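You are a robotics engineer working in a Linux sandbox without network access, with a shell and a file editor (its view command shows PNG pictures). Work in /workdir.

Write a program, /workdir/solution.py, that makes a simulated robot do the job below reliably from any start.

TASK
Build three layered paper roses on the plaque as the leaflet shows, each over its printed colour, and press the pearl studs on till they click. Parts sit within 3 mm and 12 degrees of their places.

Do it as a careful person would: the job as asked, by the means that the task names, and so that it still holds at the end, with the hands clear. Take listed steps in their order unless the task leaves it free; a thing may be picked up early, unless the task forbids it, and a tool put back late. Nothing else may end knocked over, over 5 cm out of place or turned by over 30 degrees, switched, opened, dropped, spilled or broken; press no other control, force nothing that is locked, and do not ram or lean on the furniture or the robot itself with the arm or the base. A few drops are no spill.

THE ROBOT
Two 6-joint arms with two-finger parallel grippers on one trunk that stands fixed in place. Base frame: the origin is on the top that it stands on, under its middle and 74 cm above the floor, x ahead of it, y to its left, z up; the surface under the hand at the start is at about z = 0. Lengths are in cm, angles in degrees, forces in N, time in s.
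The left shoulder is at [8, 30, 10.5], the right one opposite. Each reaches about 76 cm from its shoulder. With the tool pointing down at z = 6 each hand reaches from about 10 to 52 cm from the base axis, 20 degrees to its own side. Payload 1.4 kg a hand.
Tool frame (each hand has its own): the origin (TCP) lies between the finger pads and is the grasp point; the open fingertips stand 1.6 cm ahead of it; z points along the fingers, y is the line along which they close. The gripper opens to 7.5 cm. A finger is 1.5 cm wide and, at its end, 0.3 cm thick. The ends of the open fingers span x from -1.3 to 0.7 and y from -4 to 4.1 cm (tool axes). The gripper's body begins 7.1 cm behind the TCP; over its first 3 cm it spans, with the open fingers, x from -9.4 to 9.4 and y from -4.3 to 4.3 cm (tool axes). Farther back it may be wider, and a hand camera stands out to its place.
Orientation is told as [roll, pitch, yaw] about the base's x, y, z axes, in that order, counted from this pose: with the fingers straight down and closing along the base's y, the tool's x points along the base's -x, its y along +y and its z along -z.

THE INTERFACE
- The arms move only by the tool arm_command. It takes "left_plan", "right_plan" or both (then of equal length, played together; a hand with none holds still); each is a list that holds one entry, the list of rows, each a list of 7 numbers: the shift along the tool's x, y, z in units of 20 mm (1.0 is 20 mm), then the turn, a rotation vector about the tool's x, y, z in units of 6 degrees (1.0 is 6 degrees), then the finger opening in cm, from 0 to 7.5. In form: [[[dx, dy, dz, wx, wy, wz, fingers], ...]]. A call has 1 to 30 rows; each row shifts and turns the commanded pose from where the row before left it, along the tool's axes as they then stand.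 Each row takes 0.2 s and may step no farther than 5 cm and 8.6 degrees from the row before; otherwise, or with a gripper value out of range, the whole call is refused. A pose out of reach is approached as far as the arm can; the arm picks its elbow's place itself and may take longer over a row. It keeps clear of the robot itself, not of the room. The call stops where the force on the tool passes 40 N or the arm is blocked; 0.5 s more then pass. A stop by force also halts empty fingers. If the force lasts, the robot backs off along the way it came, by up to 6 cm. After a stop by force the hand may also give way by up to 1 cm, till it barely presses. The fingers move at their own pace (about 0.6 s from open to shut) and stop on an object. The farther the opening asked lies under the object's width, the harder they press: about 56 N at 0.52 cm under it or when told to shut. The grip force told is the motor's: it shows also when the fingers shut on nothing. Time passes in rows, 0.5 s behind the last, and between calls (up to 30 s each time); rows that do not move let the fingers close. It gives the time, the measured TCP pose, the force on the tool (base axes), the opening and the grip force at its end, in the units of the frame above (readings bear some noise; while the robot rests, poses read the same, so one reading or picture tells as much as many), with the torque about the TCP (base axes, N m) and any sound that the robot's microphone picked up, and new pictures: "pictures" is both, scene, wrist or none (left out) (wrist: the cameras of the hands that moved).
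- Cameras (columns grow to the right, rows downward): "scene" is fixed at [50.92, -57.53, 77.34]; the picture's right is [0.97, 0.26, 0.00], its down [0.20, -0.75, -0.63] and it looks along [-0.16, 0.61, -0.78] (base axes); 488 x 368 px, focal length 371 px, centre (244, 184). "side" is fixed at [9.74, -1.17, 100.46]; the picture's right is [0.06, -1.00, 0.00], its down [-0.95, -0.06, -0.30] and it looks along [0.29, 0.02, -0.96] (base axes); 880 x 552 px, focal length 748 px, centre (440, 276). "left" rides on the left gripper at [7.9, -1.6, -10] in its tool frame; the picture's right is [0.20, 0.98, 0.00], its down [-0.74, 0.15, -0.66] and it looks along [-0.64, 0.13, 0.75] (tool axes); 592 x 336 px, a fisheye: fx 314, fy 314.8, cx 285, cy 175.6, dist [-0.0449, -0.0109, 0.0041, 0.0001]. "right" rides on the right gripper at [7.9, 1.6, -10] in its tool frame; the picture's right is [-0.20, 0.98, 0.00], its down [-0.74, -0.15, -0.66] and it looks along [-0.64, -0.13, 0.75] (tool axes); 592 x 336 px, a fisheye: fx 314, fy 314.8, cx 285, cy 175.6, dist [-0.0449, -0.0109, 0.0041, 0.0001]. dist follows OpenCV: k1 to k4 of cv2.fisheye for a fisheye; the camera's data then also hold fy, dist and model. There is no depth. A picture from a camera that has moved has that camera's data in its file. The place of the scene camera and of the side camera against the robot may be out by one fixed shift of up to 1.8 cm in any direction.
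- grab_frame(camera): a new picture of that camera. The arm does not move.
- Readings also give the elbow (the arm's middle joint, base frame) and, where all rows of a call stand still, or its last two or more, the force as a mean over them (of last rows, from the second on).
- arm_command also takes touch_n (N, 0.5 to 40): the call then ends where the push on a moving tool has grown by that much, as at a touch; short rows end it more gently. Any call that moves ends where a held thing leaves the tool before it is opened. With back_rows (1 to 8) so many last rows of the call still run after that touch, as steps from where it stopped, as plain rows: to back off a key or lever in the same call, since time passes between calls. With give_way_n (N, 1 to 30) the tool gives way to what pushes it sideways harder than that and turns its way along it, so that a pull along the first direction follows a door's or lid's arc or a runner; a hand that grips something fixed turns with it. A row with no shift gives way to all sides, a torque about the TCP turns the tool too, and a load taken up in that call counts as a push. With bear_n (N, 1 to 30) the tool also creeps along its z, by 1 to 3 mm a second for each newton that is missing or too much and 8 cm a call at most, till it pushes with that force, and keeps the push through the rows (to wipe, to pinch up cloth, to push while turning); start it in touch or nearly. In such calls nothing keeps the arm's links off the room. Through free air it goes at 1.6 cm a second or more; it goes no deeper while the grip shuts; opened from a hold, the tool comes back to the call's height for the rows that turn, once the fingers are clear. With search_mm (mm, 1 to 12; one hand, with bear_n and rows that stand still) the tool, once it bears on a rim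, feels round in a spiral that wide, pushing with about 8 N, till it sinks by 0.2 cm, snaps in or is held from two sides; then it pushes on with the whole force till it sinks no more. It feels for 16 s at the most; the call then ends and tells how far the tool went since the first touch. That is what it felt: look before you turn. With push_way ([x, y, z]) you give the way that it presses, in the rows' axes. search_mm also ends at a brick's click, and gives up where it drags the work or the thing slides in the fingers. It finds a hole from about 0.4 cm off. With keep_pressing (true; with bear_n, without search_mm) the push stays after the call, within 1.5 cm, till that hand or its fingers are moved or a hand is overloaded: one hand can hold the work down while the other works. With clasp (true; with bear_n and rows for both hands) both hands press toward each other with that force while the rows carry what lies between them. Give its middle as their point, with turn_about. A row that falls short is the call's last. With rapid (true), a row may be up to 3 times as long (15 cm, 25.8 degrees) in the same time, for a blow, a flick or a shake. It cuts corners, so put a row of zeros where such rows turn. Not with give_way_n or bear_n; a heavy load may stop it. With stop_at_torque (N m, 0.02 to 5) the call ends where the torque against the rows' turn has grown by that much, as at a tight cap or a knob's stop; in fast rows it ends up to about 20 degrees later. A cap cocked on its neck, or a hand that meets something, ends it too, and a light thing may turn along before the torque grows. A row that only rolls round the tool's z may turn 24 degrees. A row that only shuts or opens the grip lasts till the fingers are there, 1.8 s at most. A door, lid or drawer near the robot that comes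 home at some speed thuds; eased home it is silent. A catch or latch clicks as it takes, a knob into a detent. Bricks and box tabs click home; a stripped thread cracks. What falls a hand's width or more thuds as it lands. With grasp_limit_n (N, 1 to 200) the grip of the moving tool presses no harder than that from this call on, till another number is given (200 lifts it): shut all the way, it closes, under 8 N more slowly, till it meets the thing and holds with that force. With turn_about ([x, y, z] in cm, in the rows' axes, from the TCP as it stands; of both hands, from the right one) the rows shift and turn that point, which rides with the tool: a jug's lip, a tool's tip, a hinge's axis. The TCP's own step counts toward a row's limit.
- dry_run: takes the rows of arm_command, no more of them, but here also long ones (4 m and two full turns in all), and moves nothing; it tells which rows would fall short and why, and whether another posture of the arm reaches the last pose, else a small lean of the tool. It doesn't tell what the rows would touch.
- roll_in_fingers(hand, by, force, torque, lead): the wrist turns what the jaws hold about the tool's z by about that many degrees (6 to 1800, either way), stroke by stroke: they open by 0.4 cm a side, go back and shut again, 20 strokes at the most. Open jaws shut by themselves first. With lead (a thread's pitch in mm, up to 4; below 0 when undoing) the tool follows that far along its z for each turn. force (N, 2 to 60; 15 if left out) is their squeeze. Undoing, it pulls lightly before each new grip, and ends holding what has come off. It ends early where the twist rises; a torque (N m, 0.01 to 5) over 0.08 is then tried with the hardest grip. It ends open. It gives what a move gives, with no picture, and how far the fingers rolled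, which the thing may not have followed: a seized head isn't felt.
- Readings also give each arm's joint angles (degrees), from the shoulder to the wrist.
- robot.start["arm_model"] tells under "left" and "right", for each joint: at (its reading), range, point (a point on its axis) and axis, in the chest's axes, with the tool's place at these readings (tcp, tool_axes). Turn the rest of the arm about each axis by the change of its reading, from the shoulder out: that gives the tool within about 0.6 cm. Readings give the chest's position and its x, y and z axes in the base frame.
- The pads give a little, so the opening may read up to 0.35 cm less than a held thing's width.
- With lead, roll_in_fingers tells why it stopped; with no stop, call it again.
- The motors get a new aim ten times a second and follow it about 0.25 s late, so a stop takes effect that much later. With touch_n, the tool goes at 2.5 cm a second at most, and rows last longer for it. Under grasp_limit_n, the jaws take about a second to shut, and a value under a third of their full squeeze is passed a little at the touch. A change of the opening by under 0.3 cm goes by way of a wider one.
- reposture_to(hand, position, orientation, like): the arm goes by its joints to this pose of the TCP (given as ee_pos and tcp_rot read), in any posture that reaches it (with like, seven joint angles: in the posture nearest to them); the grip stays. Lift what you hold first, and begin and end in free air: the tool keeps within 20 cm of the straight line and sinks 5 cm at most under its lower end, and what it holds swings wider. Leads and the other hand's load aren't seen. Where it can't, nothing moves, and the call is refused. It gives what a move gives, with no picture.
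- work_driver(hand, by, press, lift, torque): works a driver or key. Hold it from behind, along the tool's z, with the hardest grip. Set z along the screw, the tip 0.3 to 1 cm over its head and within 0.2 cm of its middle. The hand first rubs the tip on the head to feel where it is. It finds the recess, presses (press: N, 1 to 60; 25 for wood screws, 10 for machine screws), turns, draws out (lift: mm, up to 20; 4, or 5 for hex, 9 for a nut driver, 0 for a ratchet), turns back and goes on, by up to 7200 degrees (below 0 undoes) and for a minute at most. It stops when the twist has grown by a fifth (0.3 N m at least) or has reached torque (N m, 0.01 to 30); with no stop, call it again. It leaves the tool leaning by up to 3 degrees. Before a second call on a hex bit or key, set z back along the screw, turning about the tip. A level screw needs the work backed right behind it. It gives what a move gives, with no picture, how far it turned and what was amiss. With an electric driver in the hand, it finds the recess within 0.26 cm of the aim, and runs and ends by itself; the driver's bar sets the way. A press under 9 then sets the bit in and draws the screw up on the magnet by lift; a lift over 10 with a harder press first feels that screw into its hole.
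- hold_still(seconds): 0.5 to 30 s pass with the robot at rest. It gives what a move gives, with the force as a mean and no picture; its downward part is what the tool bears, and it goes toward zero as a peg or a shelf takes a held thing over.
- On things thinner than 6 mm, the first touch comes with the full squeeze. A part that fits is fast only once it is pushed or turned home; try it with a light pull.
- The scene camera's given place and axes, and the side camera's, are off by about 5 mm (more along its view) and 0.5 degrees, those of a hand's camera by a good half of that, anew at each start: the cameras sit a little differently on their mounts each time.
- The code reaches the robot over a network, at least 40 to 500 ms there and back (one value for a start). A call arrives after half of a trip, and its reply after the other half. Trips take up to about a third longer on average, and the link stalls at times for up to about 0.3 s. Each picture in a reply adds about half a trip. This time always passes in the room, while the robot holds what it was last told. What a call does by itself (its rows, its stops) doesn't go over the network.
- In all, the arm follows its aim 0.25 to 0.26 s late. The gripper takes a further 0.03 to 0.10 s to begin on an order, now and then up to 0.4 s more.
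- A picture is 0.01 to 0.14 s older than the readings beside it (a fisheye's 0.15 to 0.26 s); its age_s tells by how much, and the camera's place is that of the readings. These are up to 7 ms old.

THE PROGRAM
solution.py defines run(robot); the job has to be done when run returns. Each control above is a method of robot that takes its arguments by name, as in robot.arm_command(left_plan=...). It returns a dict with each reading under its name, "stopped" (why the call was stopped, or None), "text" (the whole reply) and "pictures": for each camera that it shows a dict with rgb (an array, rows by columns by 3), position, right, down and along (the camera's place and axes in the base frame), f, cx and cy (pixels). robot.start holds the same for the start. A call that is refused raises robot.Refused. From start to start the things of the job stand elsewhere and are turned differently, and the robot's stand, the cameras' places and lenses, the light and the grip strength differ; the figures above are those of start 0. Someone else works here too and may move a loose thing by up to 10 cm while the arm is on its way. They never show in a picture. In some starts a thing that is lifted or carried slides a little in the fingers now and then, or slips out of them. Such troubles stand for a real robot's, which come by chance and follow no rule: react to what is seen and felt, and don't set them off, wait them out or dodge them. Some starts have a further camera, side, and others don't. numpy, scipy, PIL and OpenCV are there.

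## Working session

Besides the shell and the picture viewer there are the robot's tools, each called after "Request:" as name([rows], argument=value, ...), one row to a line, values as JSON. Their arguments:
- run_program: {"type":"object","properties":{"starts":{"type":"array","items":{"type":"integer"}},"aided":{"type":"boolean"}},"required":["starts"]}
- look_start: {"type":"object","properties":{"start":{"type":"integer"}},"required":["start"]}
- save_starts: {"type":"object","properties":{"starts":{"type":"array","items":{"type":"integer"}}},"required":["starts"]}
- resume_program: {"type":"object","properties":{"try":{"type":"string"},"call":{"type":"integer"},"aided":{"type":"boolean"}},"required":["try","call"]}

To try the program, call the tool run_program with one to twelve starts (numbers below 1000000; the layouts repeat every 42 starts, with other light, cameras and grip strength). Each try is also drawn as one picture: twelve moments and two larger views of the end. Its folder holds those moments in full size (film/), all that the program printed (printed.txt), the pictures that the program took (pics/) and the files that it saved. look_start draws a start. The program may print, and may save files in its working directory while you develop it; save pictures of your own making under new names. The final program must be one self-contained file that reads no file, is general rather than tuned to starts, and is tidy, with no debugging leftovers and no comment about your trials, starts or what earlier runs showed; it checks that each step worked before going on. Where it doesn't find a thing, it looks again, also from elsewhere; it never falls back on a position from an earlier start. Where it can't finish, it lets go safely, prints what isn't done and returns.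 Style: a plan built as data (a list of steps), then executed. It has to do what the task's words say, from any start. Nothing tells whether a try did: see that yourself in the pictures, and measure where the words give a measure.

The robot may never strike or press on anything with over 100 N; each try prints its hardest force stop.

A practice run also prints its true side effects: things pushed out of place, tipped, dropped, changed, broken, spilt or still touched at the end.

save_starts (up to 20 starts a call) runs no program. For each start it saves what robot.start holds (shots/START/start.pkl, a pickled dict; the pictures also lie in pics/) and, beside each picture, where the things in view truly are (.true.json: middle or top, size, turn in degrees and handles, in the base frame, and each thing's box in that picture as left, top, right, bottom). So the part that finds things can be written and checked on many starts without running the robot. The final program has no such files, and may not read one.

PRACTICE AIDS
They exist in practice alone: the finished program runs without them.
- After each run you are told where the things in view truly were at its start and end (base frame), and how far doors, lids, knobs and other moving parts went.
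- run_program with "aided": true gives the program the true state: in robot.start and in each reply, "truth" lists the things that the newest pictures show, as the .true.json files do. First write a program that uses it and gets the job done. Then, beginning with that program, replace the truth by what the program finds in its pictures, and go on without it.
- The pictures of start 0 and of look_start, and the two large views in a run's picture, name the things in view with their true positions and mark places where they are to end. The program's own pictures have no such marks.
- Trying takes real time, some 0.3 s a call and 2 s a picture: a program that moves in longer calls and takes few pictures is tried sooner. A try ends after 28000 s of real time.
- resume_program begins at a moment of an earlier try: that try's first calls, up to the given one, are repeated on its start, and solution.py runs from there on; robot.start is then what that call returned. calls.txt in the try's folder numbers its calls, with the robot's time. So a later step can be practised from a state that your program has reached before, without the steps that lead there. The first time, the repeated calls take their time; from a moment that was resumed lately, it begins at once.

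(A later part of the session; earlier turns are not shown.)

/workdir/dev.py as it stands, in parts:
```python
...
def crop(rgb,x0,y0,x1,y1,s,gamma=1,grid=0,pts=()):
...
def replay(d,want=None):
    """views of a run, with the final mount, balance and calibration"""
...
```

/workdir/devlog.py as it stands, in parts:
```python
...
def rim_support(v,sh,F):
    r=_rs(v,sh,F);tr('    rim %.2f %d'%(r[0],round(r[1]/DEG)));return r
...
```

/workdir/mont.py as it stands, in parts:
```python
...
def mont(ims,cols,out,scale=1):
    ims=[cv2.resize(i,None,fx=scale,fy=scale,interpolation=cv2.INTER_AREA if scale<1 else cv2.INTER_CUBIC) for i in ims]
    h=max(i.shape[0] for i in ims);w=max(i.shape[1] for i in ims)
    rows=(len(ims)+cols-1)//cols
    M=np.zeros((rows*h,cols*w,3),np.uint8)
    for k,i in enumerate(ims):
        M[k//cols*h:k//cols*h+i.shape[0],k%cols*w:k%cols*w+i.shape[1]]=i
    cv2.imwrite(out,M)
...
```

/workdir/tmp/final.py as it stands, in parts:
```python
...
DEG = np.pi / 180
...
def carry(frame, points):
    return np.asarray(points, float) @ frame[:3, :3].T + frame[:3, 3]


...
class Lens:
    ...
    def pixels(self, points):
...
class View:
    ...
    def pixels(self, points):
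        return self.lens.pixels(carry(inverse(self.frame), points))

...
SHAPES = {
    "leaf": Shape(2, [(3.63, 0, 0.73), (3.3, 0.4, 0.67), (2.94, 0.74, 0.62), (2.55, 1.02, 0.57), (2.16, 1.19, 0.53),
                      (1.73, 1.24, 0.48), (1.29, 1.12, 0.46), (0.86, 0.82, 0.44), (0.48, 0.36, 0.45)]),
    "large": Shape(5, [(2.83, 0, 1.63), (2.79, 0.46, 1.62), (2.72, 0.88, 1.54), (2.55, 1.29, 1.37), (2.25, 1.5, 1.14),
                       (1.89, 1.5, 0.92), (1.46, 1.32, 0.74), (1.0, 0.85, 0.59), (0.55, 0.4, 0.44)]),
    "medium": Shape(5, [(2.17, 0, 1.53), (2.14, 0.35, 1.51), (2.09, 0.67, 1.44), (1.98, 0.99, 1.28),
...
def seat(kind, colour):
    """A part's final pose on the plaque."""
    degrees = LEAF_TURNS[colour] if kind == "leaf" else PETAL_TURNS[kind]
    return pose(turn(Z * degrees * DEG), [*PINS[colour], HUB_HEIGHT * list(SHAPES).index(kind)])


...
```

```bash
cd /workdir; cat devlog.py; ls runs/035_start70; grep -v " rim \|held\|tip\|  down" runs/035_start70/trace.txt | cut -c1-200 | tail -150
```

```text
import pickle as _pk, time as _tm, traceback as _tb
np.set_printoptions(precision=2,suppress=True,linewidth=200,floatmode='fixed',sign=' ')
LOG=[];_F=open('trace.txt','w');_S=[]
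def tr(*a): print('#%d'%len(LOG),*a,file=_F,flush=True)
def six(F): return np.r_[F[:3,3],turn_vector(F)/DEG]
class Tap:
    def __init__(s,robot):
        s._r=robot;s.start=robot.start;s.Refused=robot.Refused
    def __getattr__(s,n):
        f=getattr(s._r,n)
        def g(**k):
            r=f(**k)
            if r.get('clock',0)>2600: raise TimeoutError
            LOG.append(dict(call=n,kw=k,r=r))
            if n not in('grab_frame','dry_run'):
                ex=[l[:200] for l in r['text'].split('\n') if not l.startswith(('left_','right_','chest','clock','pictures','every row')) and 'joints allow' not in l and l.strip()]
                ex=[l for l in ex if not l.startswith('stops so far')]
                if ex: tr('     ',n,ex)
            return r
        return g
def wrapm(C,name,after=None,before=None):
    f=getattr(C,name)
    def g(s,*a,**k):
        if before: before(s,*a)
        try: r=f(s,*a,**k)
        except (Trouble,Hopeless) as e:
            if not hasattr(e,'seen'): e.seen=1;tr('  !!',name,e)
            raise
        if after: after(s,r,*a)
        return r
    g.__name__=name;setattr(C,name,g)
def _snap(s,v): v.log=LOG[-1];v.n=len(LOG);v.log.update(arm=s.name,joints=s.joints,width=s.width)
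wrapm(Arm,'snap',_snap)
wrapm(Arm,'develop',lambda s,v,_:v.log.update(frame=v.frame,mount=s.mount,balance=s.balance,error=s.error.copy()))
_fp=fit_part;_Q=[0]
def fit_part(v,k,t,e,sp,re):
    r=_fp(v,k,t,e,sp,re);v.log.setdefault('fits',[]).append((k,t,r[0]));v.log.setdefault('fitargs',[]).append((k,t,e,sp,re,r[2]));_Q[0]=round(r[2],2);return r
_fq=find_plaque
def find_plaque(v,*a):
    r=_fq(v,*a);v.log['plaqueargs']=a
    if r: v.log['plaque']=r[0];v.log['psd']=np.sqrt(np.diag(r[1])[:3])
    return r
_rs=rim_support
def rim_support(v,sh,F):
    r=_rs(v,sh,F);tr('    rim %.2f %d'%(r[0],round(r[1]/DEG)));return r
def _tl(): return [l for l in LOG if l['call']=='grab_frame'][-1]
def _true(kind,colour):
    T=_tl()['r'].get('truth',[]);P=[pose(turn(Z*x['yaw']*DEG),[*x['centre'][:2],PLAQUE_TOP]) for x in T if 'plaque' in x['name']]
    if not P: return None
    S=P[0]@seat(kind,colour);C=[(carry(inverse(S),x['centre'])-Z*x['size'][2]/2,x['tilt'],round(wrap(x['yaw']*DEG-heading(S),SHAPES[kind].period)/DEG)) for x in T if kind in x['name'] and (kind in('leaf','stud') or colour in x['name'])]
    return min(C,key=lambda c:norm(c[0]),default=None)
def _near(k,t,p):
    T=[x for x in LOG[-1]['r'].get('truth',[]) if k in x['name'] and 'block' not in x['name'] and (k in('leaf','stud') or t in x['name'])]
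    x=min(T,key=lambda x:norm(x['centre']-p),default=None);return x and (x['centre'],x['tilt'])
def _conf(s,r,arm,kind,colour):
    t=_true(kind,colour);tr('  => ',r,t);_tl()['confirm']=(kind,colour,t)
    _S.append('%s%s%s'%(kind[:2],colour[:2],'' if t is None else '%+d'%t[2]+('' if norm(t[0])<.3 and t[1]<8 else '(BAD)')))
if 'Builder' in globals():
    wrapm(Scout,'survey',lambda s,r:(tr('plaque',s.room.plaque[:2,3],round(heading(s.room.plaque)/DEG),'foot',s.room.foot,'trays',len(s.room.trays),' '.join('%s-%s(%.0f,%.0f)%.2f'%(p.kind[:2],p.tint[:2],*p.place[:2],p.worth) for p in s.parts)),LOG[-1].update(room=dict(s.room.__dict__))))
    wrapm(Scout,'search',before=lambda s,*a:tr('  search',*a))
    wrapm(Scout,'refind_plaque',lambda s,r,*a:tr('  refound',s.room.plaque[:2,3],round(heading(s.room.plaque)/DEG)))
    wrapm(Scout,'examine',lambda s,p,k,t,n,*a:tr('  EXAMINE',k,t,n,'->',p and (p.middle,round(lean(p.frame)/DEG),p.fallen,p.by_plaque is not None),_near(k,t,n if p is None else p.middle)))
    wrapm(Scout,'gather_clues',lambda s,C,*a:([c.view.log.update(guess=(a[0],a[1],inverse(c.view.frame)@c.guesses[0])) for c in C],tr('    clues',['%.2f%s'%(c.certainty(),'P'*(c.view.plaque is not None)) for c in C])))
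    wrapm(Scout,'follow',lambda s,r,p,v:(v.log.setdefault('fits',[]).append((p.kind,p.tint,inverse(v.frame)@p.frame)),tr('    follow %.2f'%Clues(v,p.shape,p.tint).support(p.frame[None],.5)[0],v.plaque is not None,p.middle)))
    wrapm(Builder,'secure',before=lambda s,*a:tr('SECURE',*a))
    wrapm(Scout,'track_plaque');wrapm(Scout,'travel');wrapm(Arm,'move')
    wrapm(Builder,'mount',before=lambda s,*a:tr('MOUNT',*a))
    wrapm(Builder,'choose',lambda s,g,*a:g and tr('  choose %s cost %.1f tilt %.0f spin %.0f direct %d'%(g.arm.name,g.cost,np.arcsin(g.hold[2,0])/DEG,g.joints[5]/DEG,g.direct),g.grip.width,g.part.place,'' if g.shift is None else g.shift,'lean %.0f'%(lean(g.part.frame)/DEG)))
    wrapm(Builder,'straighten',before=lambda s,*a:tr('  STRAIGHTEN',*a));wrapm(Builder,'slide',before=lambda s,*a:tr('  SLIDE'));wrapm(Builder,'pick_up');wrapm(Arm,'creep',lambda s,r,p,g,m,*a:len(a)==3 and tr('    down',g-carry(s.tool,p),round(s.joints[2]/DEG)))
    wrapm(Builder,'watch_load',lambda s,v,arm,*a:(v.log.update(held=(arm.load.kind,arm.load.tint,arm.held)),tr('    held',arm.held[:3,3],'lean %.0f'%(lean(arm.tool@arm.held)/DEG),'z %.2f'%(arm.tool@arm.held)[2,3],_Q[0],arm.width)))
    wrapm(Builder,'sight_pin',lambda s,r,arm,c:tr('      tip',r,'sd',_tl()['psd'],'true',(_true(arm.load.kind,c) or [0])[0]-Z*(PIN_HEIGHT-seat(arm.load.kind,c)[2,3]),arm.reply[arm.name+'_force']))
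    wrapm(Builder,'set_down',lambda s,r,*a:tr('  set down',s.parts[-1].place,'tool lean %.0f part lean %.0f'%(180-lean(a[0].tool)/DEG,lean(a[0].tool@a[0].held)/DEG),np.round(a[0].joints/DEG),_near(s.parts[-1].kind,s.parts[-1].tint,s.parts[-1].place)))
    wrapm(Builder,'bring_over_pin',lambda s,r,arm,c:tr('  over',np.round(arm.joints/DEG).astype(int)))
    wrapm(Builder,'thread');wrapm(Builder,'press',lambda s,r,arm,*a:tr('  pressed',arm.reply[arm.name+'_force']));wrapm(Builder,'confirm',_conf)
    PLAN=[(getattr(Builder,f.__name__),d) for f,d in PLAN]
def _end():
    seen={};P=None
    for l in LOG:
        T=l['r'].get('truth',[])
        for x in T:
            if 'plaque' in x['name']: P=pose(turn(Z*x['yaw']*DEG),[*x['centre'][:2],PLAQUE_TOP])
        for x in T if any('plaque' in x['name'] for x in T) else []:
            for k in SHAPES:
                for c in PINS:
                    S=P@seat(k,c)
                    if k in x['name'] and (k in('leaf','stud') or c in x['name']):
                        d=carry(inverse(S),x['centre'])-Z*x['size'][2]/2
                        if norm(d)<1.5: seen[k,c]=norm(d),round(wrap(x['yaw']*DEG-heading(S),SHAPES[k].period)/DEG)*(k!='stud')
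    return len(seen),['%s %s %.2f %d'%(*k,*v) for k,v in seen.items() if v[0]>.22 or abs(v[1])>3]
_run=run
def run(robot):
    t=_tm.process_time()
    try: _run(Tap(robot))
    except TimeoutError: print('DEV TIME GUARD')
    finally:
        try: 'truth' in robot.start and print('END',_end())
        except Exception as e: print(repr(e))
        _pk.dump((LOG,robot.start),open('log.pkl','wb'));print('cpu %.0f pics %d'%(_tm.process_time()-t,sum('frame' in l for l in LOG)))
calls.txt
film
film.png
log.pkl
pics
printed.txt
solution.py
trace.txt
#63 plaque [ 35.93 -13.02] -94 foot 54.5 trays 2 la-ye(41,22)0.15 st-pe(13,-46)0.10 sm-pi(11,-41)0.11 me-pu(35,-46)0.15 me-pi(37,-55)0.13 sm-pu(61,-41)0.11 le-gr(27,10)0.16 la-pi(10,-9)0.12 sm-ye(25,-
#63 MOUNT leaf pink
#67   choose left cost 2.0 tilt -10 spin 73 direct 1 1.5 [ 37.52  12.37   0.40]  lean 0
#72   choose left cost 2.0 tilt -10 spin 67 direct 1 1.5 [ 37.35  12.57   0.42]  lean 1
#89   over [-48  54  38  83   0   7]
#109   =>  2.220446049250313e-15 None
#109 MOUNT leaf yellow
#113   choose right cost 0.4 tilt 0 spin 47 direct 1 1.5 [ 21.32 -10.11   0.02]  lean 0
#119   choose right cost 0.4 tilt -0 spin 48 direct 1 1.5 [ 21.52 -10.04   0.02]  lean 1
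#134   over [ 34  24  88  69   1  59]
#152   =>  0.03490658503988886 None
#152 MOUNT leaf purple
#153   choose right cost 0.5 tilt 0 spin 84 direct 1 1.5 [ 27.36  10.21   0.40]  lean 0
#158   choose right cost 0.6 tilt 0 spin 85 direct 1 1.5 [ 27.44  10.18   0.33]  lean 0
#175   over [19 17 98 64 -1  9]
#190   =>  2.220446049250313e-15 None
#190 SECURE leaf pink
#194   =>  2.220446049250313e-15 None
#194 SECURE leaf yellow
#198   =>  2.220446049250313e-15 None
#198 SECURE leaf purple
#202   =>  2.220446049250313e-15 None
#202 MOUNT large pink
#203   choose right cost 0.6 tilt 10 spin -20 direct 1 5.6 [ 9.76 -8.51  0.00]  lean 1
#208   choose right cost 0.6 tilt 10 spin -21 direct 1 5.6 [ 9.42 -8.62  0.03]  lean 0
#223   over [ 31  38  68  81   8 -57]
#241   =>  8.881784197001252e-16 None
#241 MOUNT large yellow
#245   choose left cost 3.5 tilt -0 spin -79 direct 0 5.6 [40.96 22.18 -0.11]  lean 8
#250   choose left cost 3.5 tilt 0 spin -79 direct 0 5.6 [ 40.80  22.40   0.13]  lean 9
#271   set down [15.85 -3.98  0.00] tool lean 0 part lean 2 [-71.00  29.00  75.00  79.00  -2.00  -9.00] None
#275   choose right cost 0.0 tilt 0 spin 6 direct 1 5.6 [15.85 -3.98  0.00]  lean 0
#280   choose right cost 0.0 tilt 0 spin 7 direct 1 5.6 [16.01 -4.03 -0.01]  lean 1
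#296   over [30 31 77 74 -2  0]
#319   =>  8.881784197001252e-16 None
#319 MOUNT large purple
#323   choose left cost 3.3 tilt -0 spin 66 direct 0 5.6 [ 46.10   8.74   0.38]  lean 1
#328   choose left cost 3.3 tilt 0 spin 67 direct 0 5.6 [ 46.06   8.55   0.37]  lean 1
#330   !! pick_up it isn't under the hand
#334   choose left cost 3.4 tilt 0 spin -67 direct 0 5.6 [ 46.06   8.55   0.37]  lean 1
#338   search large purple [ 46.06   8.55   0.37]
#362     clues ['0.69', '0.92P', '0.95', '0.93', '0.92', '0.93']
#362   EXAMINE large purple [ 46.06   8.55   0.37] -> (array([ 46.68,  16.50,   1.21]), 0, False, False) None
#363   choose left cost 3.3 tilt 0 spin -59 direct 0 5.6 [ 46.68  16.50   0.40]  lean 0
#368   choose left cost 3.3 tilt 0 spin -59 direct 0 5.6 [ 46.54  16.11   0.40]  lean 1
#388   set down [16.03 -4.04 -0.00] tool lean 1 part lean 2 [-71.00  29.00  75.00  79.00  -2.00  -9.00] None
#392   choose right cost 0.0 tilt 0 spin -8 direct 1 5.6 [16.03 -4.04 -0.00]  lean 0
#397   choose right cost 0.0 tilt 0 spin -9 direct 1 5.6 [15.94 -4.11  0.00]  lean 0
#413   over [21 18 95 69 -2  9]
#432   =>  8.881784197001252e-16 None
#432 SECURE large pink
#436   =>  8.881784197001252e-16 None
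#436 SECURE large yellow
#440   =>  8.881784197001252e-16 None
#440 SECURE large purple
#444   =>  0.03490658503988753 None
#444 MOUNT medium pink
#445   choose right cost 0.0 tilt 0 spin -11 direct 1 4.3 [ 37.03 -55.05   0.00]  lean 0
#450   choose right cost 0.0 tilt 0 spin -15 direct 1 4.3 [ 36.71 -55.23  -0.02]  lean 1
#468   over [ 40  38  65  77  -2 -11]
#487   =>  -0.03490658503988575 None
#487 MOUNT medium yellow
#488   choose right cost 0.8 tilt 10 spin 0 direct 1 4.3 [ 20.28 -19.52   0.00]  lean 0
#493   choose right cost 0.8 tilt 10 spin 0 direct 1 4.3 [ 20.57 -19.59   0.01]  lean 1
#509   over [ 19  32  77  78   7 -51]
#534   =>  8.881784197001252e-16 None
#534 MOUNT medium purple
#535   choose right cost 0.1 tilt 0 spin -31 direct 1 4.3 [ 35.30 -46.02   0.40]  lean 0
#540   choose right cost 0.1 tilt 0 spin -35 direct 1 4.3 [ 35.17 -46.23   0.41]  lean 1
#556   over [23 15 98 66 -3 24]
#573   =>  8.881784197001252e-16 None
#573 SECURE medium pink
#577   =>  8.881784197001252e-16 None
#577 SECURE medium yellow
#581   =>  8.881784197001252e-16 None
#581 SECURE medium purple
#585   =>  8.881784197001252e-16 None
#585 MOUNT small pink
#586   choose right cost 4.3 tilt 32 spin 4 direct 0 3.1 [ 10.93 -41.05   0.00]  lean 0
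#592   choose right cost 4.4 tilt 32 spin 7 direct 0 3.1 [ 10.64 -41.08   0.01]  lean 1
#611   set down [24.05 -5.78  0.00] tool lean 32 part lean 6 [ 74.00  28.00  88.00  82.00 -26.00  38.00] None
#612   choose right cost 0.0 tilt 0 spin 22 direct 1 3.1 [24.05 -5.78  0.00]  lean 0
#617   choose right cost 0.0 tilt 0 spin 22 direct 1 3.1 [24.05 -5.70 -0.01]  lean 1
#634   over [ 39  37  67  76   0 -10]
#675   =>  0.03490658503988753 None
#675 MOUNT small yellow
#676   choose right cost 8.8 tilt 21 spin -5 direct 0 0 [ 24.34 -29.13   0.08] [ 0.65  2.41  0.00] lean 5
#681   choose right cost 8.8 tilt 20 spin -5 direct 0 0 [ 24.41 -29.22   0.09] [ 0.65  2.41  0.00] lean 6
#681   SLIDE
#694   choose right cost 0.4 tilt 10 spin -5 direct 1 3.1 [ 24.98 -26.67   0.07]  lean 6
#699   choose right cost 1.4 tilt 10 spin 25 direct 1 3.1 [ 24.26 -27.37   0.00]  lean 1
#716   over [ 17  29  83  74   9 -60]
#737   =>  -0.03490658503988575 None
#737 MOUNT small purple
#738   choose right cost 9.8 tilt -19 spin -23 direct 0 0 [ 61.40 -41.16   0.00] [-5.30 -5.30  0.00] lean 0
#743   choose right cost 9.9 tilt -19 spin -23 direct 0 0 [ 61.48 -41.13  -0.12] [-5.30 -5.30  0.00] lean 0
#743   SLIDE
#757   choose right cost 4.5 tilt -20 spin 5 direct 0 3.1 [ 56.16 -46.21  -0.18]  lean 0
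#762   choose right cost 5.5 tilt -20 spin -1 direct 0 3.1 [ 58.28 -43.66  -0.06]  lean 0
#767   choose right cost 5.4 tilt -20 spin -0 direct 0 3.1 [ 58.48 -43.78  -0.09]  lean 1
#791   set down [ 33.97 -38.04   0.40] tool lean 20 part lean 5 [-12.00  -2.00 114.00  58.00 -20.00 -70.00] None
#792   choose right cost 0.1 tilt 0 spin -28 direct 1 3.1 [ 33.97 -38.04   0.40]  lean 0
#797   choose right cost 0.1 tilt 0 spin -27 direct 1 3.1 [ 33.74 -38.12   0.41]  lean 0
#813   over [21 17 96 67 -3  8]
#834   =>  8.881784197001252e-16 None
#834 SECURE small pink
#838   =>  8.881784197001252e-16 None
#838 SECURE small yellow
#842   =>  0.03490658503988753 None
#842 SECURE small purple
#846   =>  8.881784197001252e-16 None
#846 MOUNT stud pink
#847   choose right cost 0.3 tilt 0 spin 66 direct 1 1.4 [ 36.64 -28.79  -0.00]  lean 0
#852   choose right cost 0.3 tilt -0 spin 66 direct 1 1.4 [ 36.73 -28.85   0.01]  lean 0
#869   over [ 40  38  66  76   1   2]
#907   =>  0 None
#907 SECURE stud pink
#911   =>  0 None
#920       arm_command ['heard: snap']
#923   pressed [-6.7, -5.9, -3.9]
#927   =>  0 None
#927 MOUNT stud yellow
#928   choose right cost 1.5 tilt 10 spin 82 direct 1 1.4 [50.87 -8.74  0.00]  lean 0
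#933   choose right cost 1.6 tilt 10 spin 83 direct 1 1.4 [50.93 -9.10  0.01]  lean 0
#952   over [ 26  36  70  80   2 -13]
#972       arm_command ['heard: snap']
#977   =>  0 None
#977 SECURE stud yellow
#981   =>  0 None
#981 MOUNT stud purple
#982   choose right cost 0.6 tilt 10 spin 2 direct 1 1.4 [ 13.18 -46.29  -0.02]  lean 0
#987   choose right cost 0.4 tilt 10 spin 2 direct 1 1.4 [ 13.28 -46.43   0.00]  lean 0
#1004   over [18 29 83 80  0 -5]
#1023   =>  0 None
#1023 SECURE stud purple
#1027   =>  0 None
#1037       arm_command ['heard: snap']
#1040   pressed [-0.6, 0.8, -3.5]
#1044   =>  0 None
```

```bash
cd /workdir; cat show.py; sed -n '/MOUNT stud purple/,$p' runs/035_start70/trace.txt | cut -c1-200; rm -f tmp/m.png; python show.py 035_start70 z 840-850; cp tmp/m.png tmp/m1.png; rm tmp/m.png;  python show.py 035_start70 z 1000-1045
```

```text
from dev import *
d=glob.glob('runs/'+sys.argv[1])[0];A,V,LOG=replay(d);mode=sys.argv[2];T=[]
want=lambda n:any((int(a.split('-')[0])<=n<=int(a.split('-')[-1])) for a in sys.argv[3:])
for v in V:
    if not want(v.n): continue
    pts=[]
    for k,t,G in v.log.get('fits',[]):
        px=v.lens.pixels(carry(G,SHAPES[k].corners));pts.append(((SHAPES[k].outline(px)[0]@px)[::2],(255,0,0)))
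    if 'plaque' in v.log:
        pts.append((v.lens.pixels(carry(v.log['plaque'],np.r_[border_points()[0][::2],[[*p,PIN_HEIGHT] for p in PINS.values()]])),(0,0,255)))
    x,y=np.round(v.lens.pixels(carry(inverse(v.arm.mount),Z*1.8))).astype(int);rgb=v.rgb.clip(0,255)
    im=crop(rgb,0,0,592,336,1,.8,0,pts) if mode=='f' else crop(rgb,x-49,y-49,x+49,y+49,3,.7,0,pts) if mode=='z' else crop(rgb,x-98,max(0,y-98),x+98,y+98,1.5,.7,0,pts)
    cv2.putText(im,str(v.n),(3,14),0,.5,(0,0,255));T.append(im)
mont(T,3 if mode=='f' else 6,'tmp/m.png')
#981 MOUNT stud purple
#982   choose right cost 0.6 tilt 10 spin 2 direct 1 1.4 [ 13.18 -46.29  -0.02]  lean 0
#987   choose right cost 0.4 tilt 10 spin 2 direct 1 1.4 [ 13.28 -46.43   0.00]  lean 0
#990     down [ 0.07 -0.03  0.15] 124
#993     down [-0.04  0.08  0.04] 125
#994     down [-0.03  0.04  0.04] 125
#996     held [-0.29 -0.01  2.31] lean 0 z 0.02 0.52 1.25
#998     held [-0.29 -0.01  2.31] lean 1 z 6.27 1.0 1.25
#1002     held [-0.29 -0.01  2.31] lean 3 z 6.52 0.86 1.25
#1002       tip [-2.78 -1.18 -2.55] sd [ 0.02  0.01  0.03] true [ 0.00  0.00 -0.65] [-8.4, -4.0, -3.6]
#1004   over [18 29 83 80  0 -5]
#1005     held [-0.29 -0.01  2.31] lean 1 z 5.30 0.61 1.25
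#1005       tip [ 0.17 -0.28 -1.29] sd [ 0.01  0.01  0.03] true [ 0.00  0.00 -0.65] [0.8, 0.6, 0.2]
#1011     held [-0.29 -0.01  2.31] lean 2 z 4.47 0.65 1.25
#1011       tip [-0.18  0.00 -0.53] sd [ 0.01  0.01  0.03] true [ 0.00  0.00 -0.65] [-2.2, -0.6, 1.9]
#1015     held [-0.29 -0.01  2.31] lean 3 z 3.92 0.77 1.25
#1015       tip [-0.04  0.06  0.02] sd [ 0.02  0.01  0.03] true [ 0.00  0.00 -0.65] [0.2, -0.7, 2.2]
#1018     held [-0.29 -0.01  2.31] lean 3 z 3.54 0.77 1.25
#1018       tip [-0.01  0.01  0.39] sd [ 0.02  0.01  0.03] true [ 0.00  0.00 -0.65] [-0.3, -0.3, 2.1]
#1023     rim 1.00 0
#1023   =>  0 None
#1023 SECURE stud purple
#1027     rim 1.00 0
#1027   =>  0 None
#1037       arm_command ['heard: snap']
#1040   pressed [-0.6, 0.8, -3.5]
#1044     rim 1.00 0
#1044   =>  0 None
```

View /workdir/tmp/m.png

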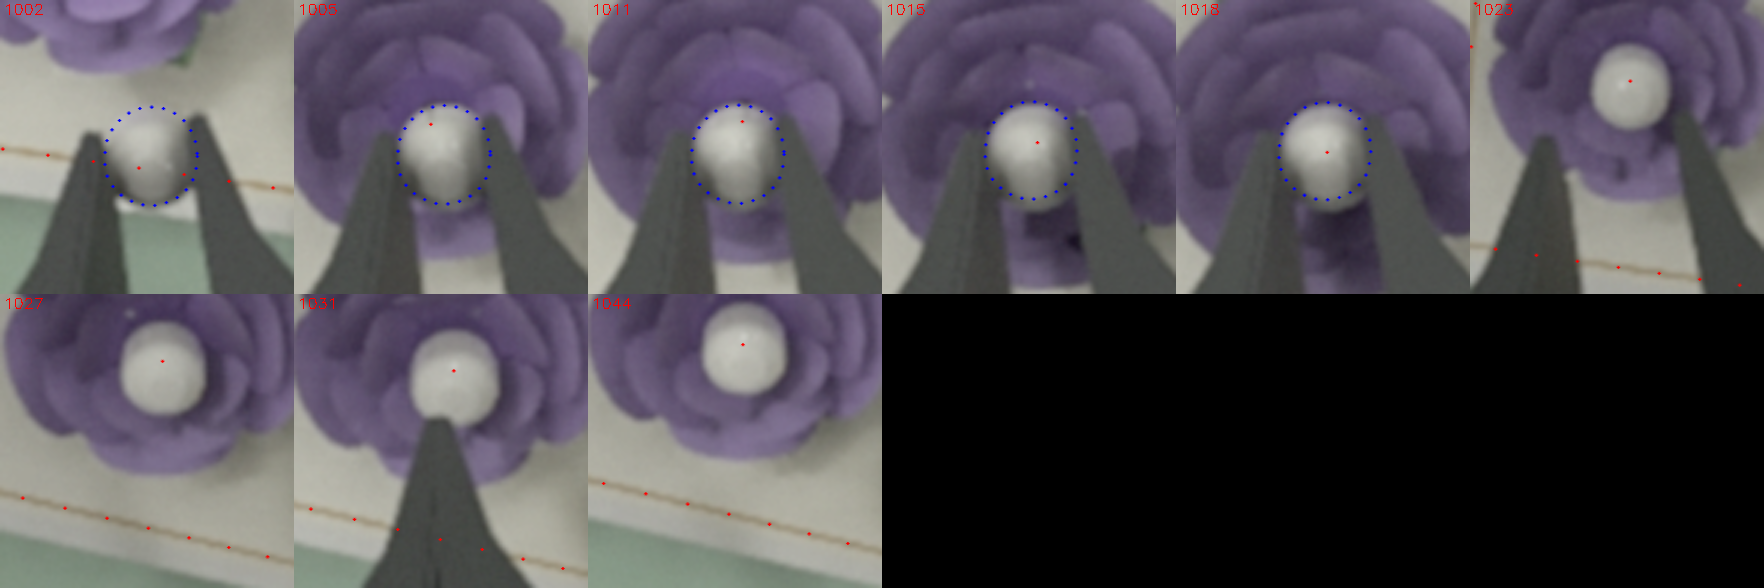

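```bash
cd /workdir; cat dev.py; cat src/c_parts.py; cat runs/035_start70/printed.txt | tail; ls runs/035_start70/film | head -30
```

```text
import glob,pickle,json,sys,os,time
for f in sorted(glob.glob('src/*.py')): exec(compile(open(f).read(),f,'exec'))
from mont import mont
np.set_printoptions(precision=3,suppress=True,linewidth=200)
def looks(d):
    LOG,s=pickle.load(open(d+'/log.pkl','rb'))
    L=[l for l in LOG if 'look' in l]
    for l in L: l['pic']=l['look']['pictures'][l['arm']]
    return L,s
def readpose(r,n): return pose(Rotation.from_euler('xyz',r[n+'_tcp_rot'],degrees=True).as_matrix()@TOOL_DOWN,r[n+'_ee_pos'])
def crop(rgb,x0,y0,x1,y1,s,gamma=1,grid=0,pts=()):
    im=(255*(rgb[y0:y1,x0:x1,::-1]/255.)**gamma).astype(np.uint8)
    im=cv2.resize(im,None,fx=s,fy=s,interpolation=cv2.INTER_CUBIC)
    if grid:
        for x in range(-(-x0//grid)*grid,x1,grid):
            for y in range(-(-y0//grid)*grid,y1,grid):
                cv2.drawMarker(im,(int((x-x0+.5)*s),int((y-y0+.5)*s)),(0,0,255),0,5)
                cv2.putText(im,str(y),(0,int((y-y0+.5)*s)),0,.35,(255,0,0))
            cv2.putText(im,str(x),(int((x-x0+.5)*s)-10,10),0,.35,(255,0,0))
    for P,col in pts:
        for p in np.reshape(P,(-1,2)):
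            if np.isfinite(p).all() and abs(p).max()<3000: cv2.circle(im,(int(((p[0]-x0+.5)*s-.5)*16),int(((p[1]-y0+.5)*s-.5)*16)),16 if s>1.5 else 8,col,-1,cv2.LINE_AA,4)
    return im
class Rb: pass
def replay(d,want=None):
    """views of a run, with the final mount, balance and calibration"""
    LOG,s=pickle.load(open(d+'/log.pkl','rb'));rb=Rb();rb.start=s;A={n:Arm(rb,n) for n in ('left','right')};V=[]
    A['left'].partner,A['right'].partner=A['right'],A['left']
    for l in LOG:
        if 'frame' in l: a=A[l['arm']];a.mount,a.balance,a.error=l['mount'],l['balance'],l['error'] if len(l['error'])>20 else np.r_[l['error'][6:9],np.zeros(9),l['error'][:6],np.zeros(5)]
    for i,l in enumerate(LOG):
        if 'left_ee_pos' in l['r']: last=l['r']
        if 'joints' in l and (want is None or want(i+1)):
            a=A[l['arm']];a.partner.note(last);v=View(l['r']['pictures'][a.name]);v.joints,v.width,v.partner_joints=l['joints'],l['width'],a.partner.joints;a.develop(v);v.log=l;v.arm=a;v.n=i+1;v.truth=l['r'].get('truth',[]);V.append(v)
    return A,V,LOG
def plaque_of(V):
    for v in V[12:]+V:
        f=find_plaque(v,spot_plaque(v,dict.fromkeys(PINS,0)),PINS,scatter(2,.07,.1),(12,8,4,2))
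        if f: P=v.frame@f[0];return pose(turn(Z*heading(P)),[*P[:2,3],PLAQUE_TOP])
def kt(name):
    k=[k for k in SHAPES if k in name]
    if not k or 'block' in name: return None,None
    k=k[0];return k,{'leaf':'green','stud':'pearl'}.get(k) or name.split()[1]
def tile(v,k,t,F,size=220,zoom=.6):
    px=v.lens.pixels(carry(F,SHAPES[k].corners));c=(px.min(0)+px.max(0))/2;s=int(np.ptp(px,axis=0).max()*zoom)+4;c=np.round(c)
    im=cv2.resize(cv2.getRectSubPix(np.clip(255*(v.rgb/255)**.7,0,255).astype(np.uint8)[...,::-1].copy(),(2*s+1,2*s+1),tuple(c)),(size,size),interpolation=cv2.INTER_CUBIC)
    w,n=SHAPES[k].outline(px);_,e,_,_=match_outline(v,SHAPES[k],t,F,2)
    h=find_hole(v,F) if k!='stud' else None
    for P,col in ((w@px,(255,0,0)),(e,(0,0,255)),(v.lens.pixels(carry(F,[Z*HUB_HEIGHT])),(255,255,0)),([] if h is None else [h],(0,0,255))):
        for p in P: cv2.circle(im,tuple(int(x) for x in ((p-c+s+.5)*size/(2*s+1)-.5)*16),10,col,-1,cv2.LINE_AA,4)
    return im


# ---------------------------------------------------------------- the parts

# Hue, hue spread and least saturation of each paper colour.
TINTS = {"pink": (338, 24, 0.2), "yellow": (44, 17, 0.36), "purple": (270, 24, 0.2), "green": (112, 30, 0.25)}
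HUB_RADIUS, HUB_HEIGHT, HOLE_RADIUS = 0.75, 0.45, 0.16


def tinted(colours, tint):
    """Which of these colours are the paper of this tint."""
    hue, strength, value = np.moveaxis(cv2.cvtColor(colours.astype(np.float32), cv2.COLOR_RGB2HSV), -1, 0)
    if tint == "pearl":
        warm = colours[..., 0] > 0.96 * colours[..., 2]
        return warm & (abs(greenness(colours) - 0.022) < 0.062) & (strength < 0.18) & (value > 45)
    middle, spread, least = TINTS[tint]
    return (abs(wrap(hue - middle, 360)) < spread) & (strength > least) & (strength * value > 11)


def greenness(colours):
    return 1 - (colours[..., 0] + colours[..., 2] + 2) / (2 * colours[..., 1] + 2)


def saturation(colours):
    return 1 - colours.min(-1) / np.maximum(colours.max(-1), 1)


def ring(radius, height, count=24):
    angles = np.linspace(0, 2 * np.pi, count, endpoint=False)
    return np.c_[radius * np.cos(angles), radius * np.sin(angles), np.full(count, height)]


class Shape:
    """A part's outline as convex pieces. Its frame lies under the hub, with x along one lobe.

    rim holds each lobe's free edge, inside some points well within the outline, and solid points all over the part.
    """

    def __init__(self, lobes, edge):
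        self.lobes, self.edge = lobes, np.array(edge)
        self.radius, self.height = self.edge[:, 0].max(), self.edge[:, -1].max()
        self.period, self.middle = 2 * np.pi / (lobes or 36), Z * self.height / 2
        if lobes:
            lobe = np.r_[self.edge[:0:-1] * [1, -1, 1], self.edge]
            paper = np.array([lobe @ turn(Z * self.period * k) for k in range(lobes)])
            pieces = [*paper, ring(HUB_RADIUS, HUB_HEIGHT)]
            covered = 0 if lobes == 2 else len(edge) - 5
            self.rim = ndimage.zoom(paper[:, covered:len(lobe) - covered], (1, 1.93, 1), order=1)
            self.inside = (0.7 * self.rim[:, ::4] + 0.15 * self.rim.mean(1, keepdims=True)).reshape(-1, 3) + 0.05 * Z
            self.solid = np.concatenate([*pieces, *paper * [1, 0.4, 1], ring(HUB_RADIUS, 0)])
        else:
            pieces = [np.concatenate([ring(*level) for level in edge])]
            self.inside, self.solid = self.middle + 0.45 * np.array([X, Y, Z, -X, -Y]), pieces[0]
        self.corners = np.concatenate(pieces)
        self.pieces = np.split(np.arange(len(self.corners)), np.cumsum([len(piece) for piece in pieces])[:-1])

    def bottom(self, frame):
        return carry(frame, self.solid)[:, 2].min()

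    def hulls(self, pixels):
        return [piece[cv2.convexHull(pixels[piece].astype(np.float32), returnPoints=False)[:, 0]]
                for piece in self.pieces]

    def draw(self, canvas, pixels):
        for hull in self.hulls(pixels):
            cv2.fillConvexPoly(canvas, np.round(pixels[hull] * 8).astype(np.int32), 1, shift=3)
        return canvas

    def outline(self, pixels):
        """Points on the silhouette, as weights of the corners, with their outward normals."""
        weights, normals, picks = [], [], np.eye(len(pixels))
        for hull in self.hulls(pixels):
            following = np.roll(hull, -1)
            sides = pixels[following] - pixels[hull]
            run = np.r_[0, np.cumsum(norm(sides, axis=1))]
            share, side = np.modf(np.interp(np.arange(0, run[-1] - 0.1, 2), run, np.arange(len(run))))
            side = side.astype(int)
            weights += list(picks[hull[side]] * (1 - share[:, None]) + picks[following[side]] * share[:, None])
            normals += list(unit(sides[side, ::-1] * [1, -1]))
        weights, normals = np.reshape(weights, (-1, len(pixels))), np.reshape(normals, (-1, 2))
        corner = pixels.min(0) - 5
        covered = self.draw(np.zeros((2 * np.ptp(pixels, axis=0)[::-1] + 20).astype(int), np.uint8),
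                            2 * (pixels - corner))
        outer = np.ones(len(weights), bool)
        for distance in (1.2, 2.5):
            probe = np.round(2 * (weights @ pixels + distance * normals - corner)).astype(int)
            outer &= covered[probe[:, 1], probe[:, 0]] == 0
        return weights[outer], normals[outer]


# Half the edge of one lobe from its tip inward; for the stud, radius and height along its side.
SHAPES = {
    "leaf": Shape(2, [(3.63, 0, 0.73), (3.3, 0.4, 0.67), (2.94, 0.74, 0.62), (2.55, 1.02, 0.57), (2.16, 1.19, 0.53),
                      (1.73, 1.24, 0.48), (1.29, 1.12, 0.46), (0.86, 0.82, 0.44), (0.48, 0.36, 0.45)]),
    "large": Shape(5, [(2.83, 0, 1.63), (2.79, 0.46, 1.62), (2.72, 0.88, 1.54), (2.55, 1.29, 1.37), (2.25, 1.5, 1.14),
                       (1.89, 1.5, 0.92), (1.46, 1.32, 0.74), (1.0, 0.85, 0.59), (0.55, 0.4, 0.44)]),
    "medium": Shape(5, [(2.17, 0, 1.53), (2.14, 0.35, 1.51), (2.09, 0.67, 1.44), (1.98, 0.99, 1.28),
                        (1.75, 1.15, 1.05), (1.43, 1.18, 0.79), (0.83, 0.8, 0.48), (0.4, 0.5, 0.4)]),
    "small": Shape(5, [(1.56, 0, 1.24), (1.55, 0.23, 1.23), (1.52, 0.45, 1.17), (1.45, 0.66, 1.05),
                       (1.3, 0.8, 0.87), (1.08, 0.83, 0.66), (0.68, 0.64, 0.44), (0.4, 0.5, 0.4)]),
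    "stud": Shape(0, [(0.53, 0), (0.66, 0.2), (0.7, 0.45), (0.68, 0.85), (0.53, 1.17), (0.25, 1.42)]),
}


def attitudes(shape):
    """Rotations that turn a shape every way, about ten degrees apart; the upright one first."""
    spins = np.arange(0, shape.period - 0.01, 12 * DEG)
    angles = [(2.4 * k, np.arccos(1 - k / 200), spin) for k in range(401) for spin in spins]
    return Rotation.from_euler("ZYZ", angles).as_matrix()


def find_hole(view, frame):
    """The pixel of the hole's middle in a part at this pose in the camera frame, or None."""
    steps = np.linspace(-0.45, 0.45, 37)
    spots = np.dstack([*np.meshgrid(steps, steps), np.full((37, 37), HUB_HEIGHT)])
    pixels = view.lens.pixels(carry(frame, spots))
    if not view.shows(pixels).all():
        return None
    colours, disc = view.sample(pixels), norm(spots[..., :2], axis=2) < 0.45
    paper = np.median(colours[disc], axis=0)
    chroma = paper - paper.mean()
    gone = np.clip(1 - colours @ chroma / max(chroma @ chroma, 1), 0, 1) * disc
    labels, count = ndimage.label(gone > 0.5)
    if not count:
        return None
    hole = labels == np.bincount(labels[labels > 0]).argmax()
    size = np.sqrt(hole.sum() / np.pi) * (steps[1] - steps[0]) / HOLE_RADIUS
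    middle = spots[hole].mean(0)
    if not 0.65 < size < 1.3 or norm(spots[hole] - middle, axis=1).max() > 1.35 * size * HOLE_RADIUS:
        return None
    return view.lens.pixels(carry(frame, middle))


def hole_shift(view, frame):
    """How far the plainest spot on the hub of a part (camera frame) lies from where its hole should be."""
    steps = np.linspace(-0.9, 0.9, 37)
    spots = np.dstack([*np.meshgrid(steps, steps), np.full((37, 37), HUB_HEIGHT)])
    colours, radius = view.sample(view.lens.pixels(carry(frame, spots))), norm(spots[..., :2], axis=2)
    odd = norm(colours - ndimage.median_filter(colours, (15, 15, 1)), axis=2) / colours.mean()
    spot = ndimage.gaussian_filter(np.sqrt(odd), 2) - ndimage.gaussian_filter(np.sqrt(odd), 5)
    return radius.flat[np.argmax(spot * (radius < 0.65) * (1 - radius / 2))]


def rim_support(view, shape, frame):
    """How well a picture's edges follow the rim of a part (camera frame), and its turn from that pose."""
    light = np.log(cv2.GaussianBlur(view.rgb, (0, 0), 0.8) + 10)
    slopes = [np.gradient(light, axis=axis) for axis in (1, 0)]
    shifts = np.array(list(itertools.product(np.arange(-3, 3.1, 0.75), repeat=2)))
    scores = []
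    for angle in np.arange(-shape.period / 2, shape.period / 2, 2 * DEG) if shape.lobes else [0]:
        pixels = view.lens.pixels(carry(frame @ pose(turn(Z * angle)), shape.corners))
        weights, normals = shape.outline(pixels)
        shown = view.shows(weights @ pixels)
        grid = (weights @ pixels)[shown, None] + shifts
        across = sum(view.sample(grid, image) * normals[shown, k, None, None] for k, image in enumerate(slopes))
        scores.append((np.tanh(norm(across, axis=2) / 0.06).sum(0).max() / max(shown.sum(), len(shown) / 2), angle))
    return max(scores)


def match_outline(view, shape, tint, frame, reach):
    """Corner weights, found pixels and normals of the silhouette, and how many of its points are in view."""
    def paper_to_other(colours):
        inside, outside = beside(colours, -2), beside(colours, 2)
        if tint != "pearl":
            return norm(slope(colours), axis=2) / 2.5 * (tinted(inside, tint) & ~tinted(outside, tint))
        change = norm(slope(colours / colours.mean(2, keepdims=True).clip(1), 1), axis=2) / 0.012
        grey = (saturation(inside) < 0.45) & (saturation(outside) > saturation(inside) - 0.06)
        return np.hypot(change, slope(colours.mean(2)) / 5) * grey

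    pixels = view.lens.pixels(carry(frame, shape.corners))
    weights, normals = shape.outline(np.clip(pixels, -200, 800))
    shift, found = view.search(weights @ pixels, normals, reach, paper_to_other)
    edges = weights @ pixels + normals * shift[:, None]
    return weights[found], edges[found], normals[found], view.shows(weights @ pixels).sum()


def fit_part(view, kind, tint, expected, spread, reaches):
    """Fits a part's pose in the camera frame to its silhouette and its hole.

    spread is the covariance of a step from the expected pose. A seventh unknown lets the silhouette swell, as
    blur makes it. Gives the pose, its new spread and the share of the visible outline that was found.
    """
    shape, step = SHAPES[kind], np.zeros(7)
    stiffness = np.linalg.inv(np.linalg.cholesky(block_diag(spread, 0.5 ** 2)))
    for reach in reaches:
        weights, edges, normals, visible = match_outline(view, shape, tint, nudged(expected, step), reach)
        points = weights @ shape.corners
        hole = find_hole(view, nudged(expected, step)) if shape.lobes and reach < 4 else None
        if hole is not None:
            points, edges = np.r_[points, [Z * HUB_HEIGHT] * 16], np.r_[edges, [hole] * 16]
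            normals = np.r_[normals, np.tile(np.eye(2), (8, 1))]
        outer = np.arange(len(points)) < len(weights)

        def misfit(x):
            return ((view.lens.pixels(carry(nudged(expected, x), points)) - edges) * normals).sum(1) + x[6] * outer

        step, information = robust_fit(misfit, step, max(0.7, reach / 4), lambda x: stiffness @ x, 3)
    share = (abs(misfit(step)[outer]) < 1).sum() / max(visible, 12)
    return nudged(expected, step), np.linalg.inv(information)[:6, :6], share


def patches(view, tint, least=20):
    """The pixels of each connected patch of this tint."""
    mask = tinted(cv2.GaussianBlur(view.rgb, (0, 0), 0.9), tint).astype(np.uint8) & view.free
    count, labels, stats, _ = cv2.connectedComponentsWithStats(cv2.morphologyEx(mask, cv2.MORPH_OPEN, np.ones((3, 3))))
    return [np.argwhere(labels == k)[:, ::-1] for k in range(1, count) if least <= stats[k, 4] < 30000]
purple large: it isn't under the hand; trying again
cpu 117 pics 238
00_0s.png
01_54s.png
02_99s.png
03_164s.png
04_228s.png
05_351s.png
06_495s.png
07_720s.png
08_844s.png
09_1039s.png
10_1215s.png
11_1440s.png
```

```bash
cd /workdir; cat > t70.py <<'E'
from dev import *
d=glob.glob('runs/'+sys.argv[1])[0];c=sys.argv[2]
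want=lambda n:any((int(a.split('-')[0])<=n<=int(a.split('-')[-1])) for a in sys.argv[3:])
A,V,LOG=replay(d,want);T=[]
for v in V:
    if 'plaque' not in v.log: continue
    P=v.log['plaque'];o=[];pts=[]
    for k,col in zip(('large','medium','small'),((255,0,0),(0,255,0),(0,0,255))):
        s,a=rim_support(v,SHAPES[k],P@seat(k,c));o.append('%s %.2f %+d'%(k,s,round(a/DEG)))
        pts.append((v.lens.pixels(carry(P@seat(k,c),SHAPES[k].rim[:,::2].reshape(-1,3))),col))
    print(v.n,*o)
    x,y=np.round(v.lens.pixels(carry(P@seat('small',c),Z*0))).astype(int)
    if 75<x<592-75 and 0<y<336:
        y=np.clip(y,75,336-75)
        im=crop(v.rgb.clip(0,255),x-75,y-75,x+75,y+75,3,.7,0,pts);cv2.putText(im,str(v.n),(3,14),0,.5,(0,0,255));T.append(im)
mont(T,4,'tmp/m.png')
E
rm -f tmp/m.png; python t70.py 035_start70 purple 846 1002-1005 1018-1045
```

```text
846 large 0.96 +0 medium 0.79 +2 small 0.90 +0
1002 large 0.95 +2 medium 0.78 +0 small 0.94 +2
1005 large 0.96 +0 medium 0.78 +2 small 0.86 +2
1018 large 0.97 +0 medium 0.84 +2 small 0.75 +2
1023 large 0.96 +2 medium 0.79 -14 small 0.86 -28
1027 large 0.97 +0 medium 0.79 -12 small 0.86 -24
1031 large 0.97 +2 medium 0.83 -12 small 0.88 -26
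1044 large 0.96 +0 medium 0.83 -12 small 0.85 -24
```

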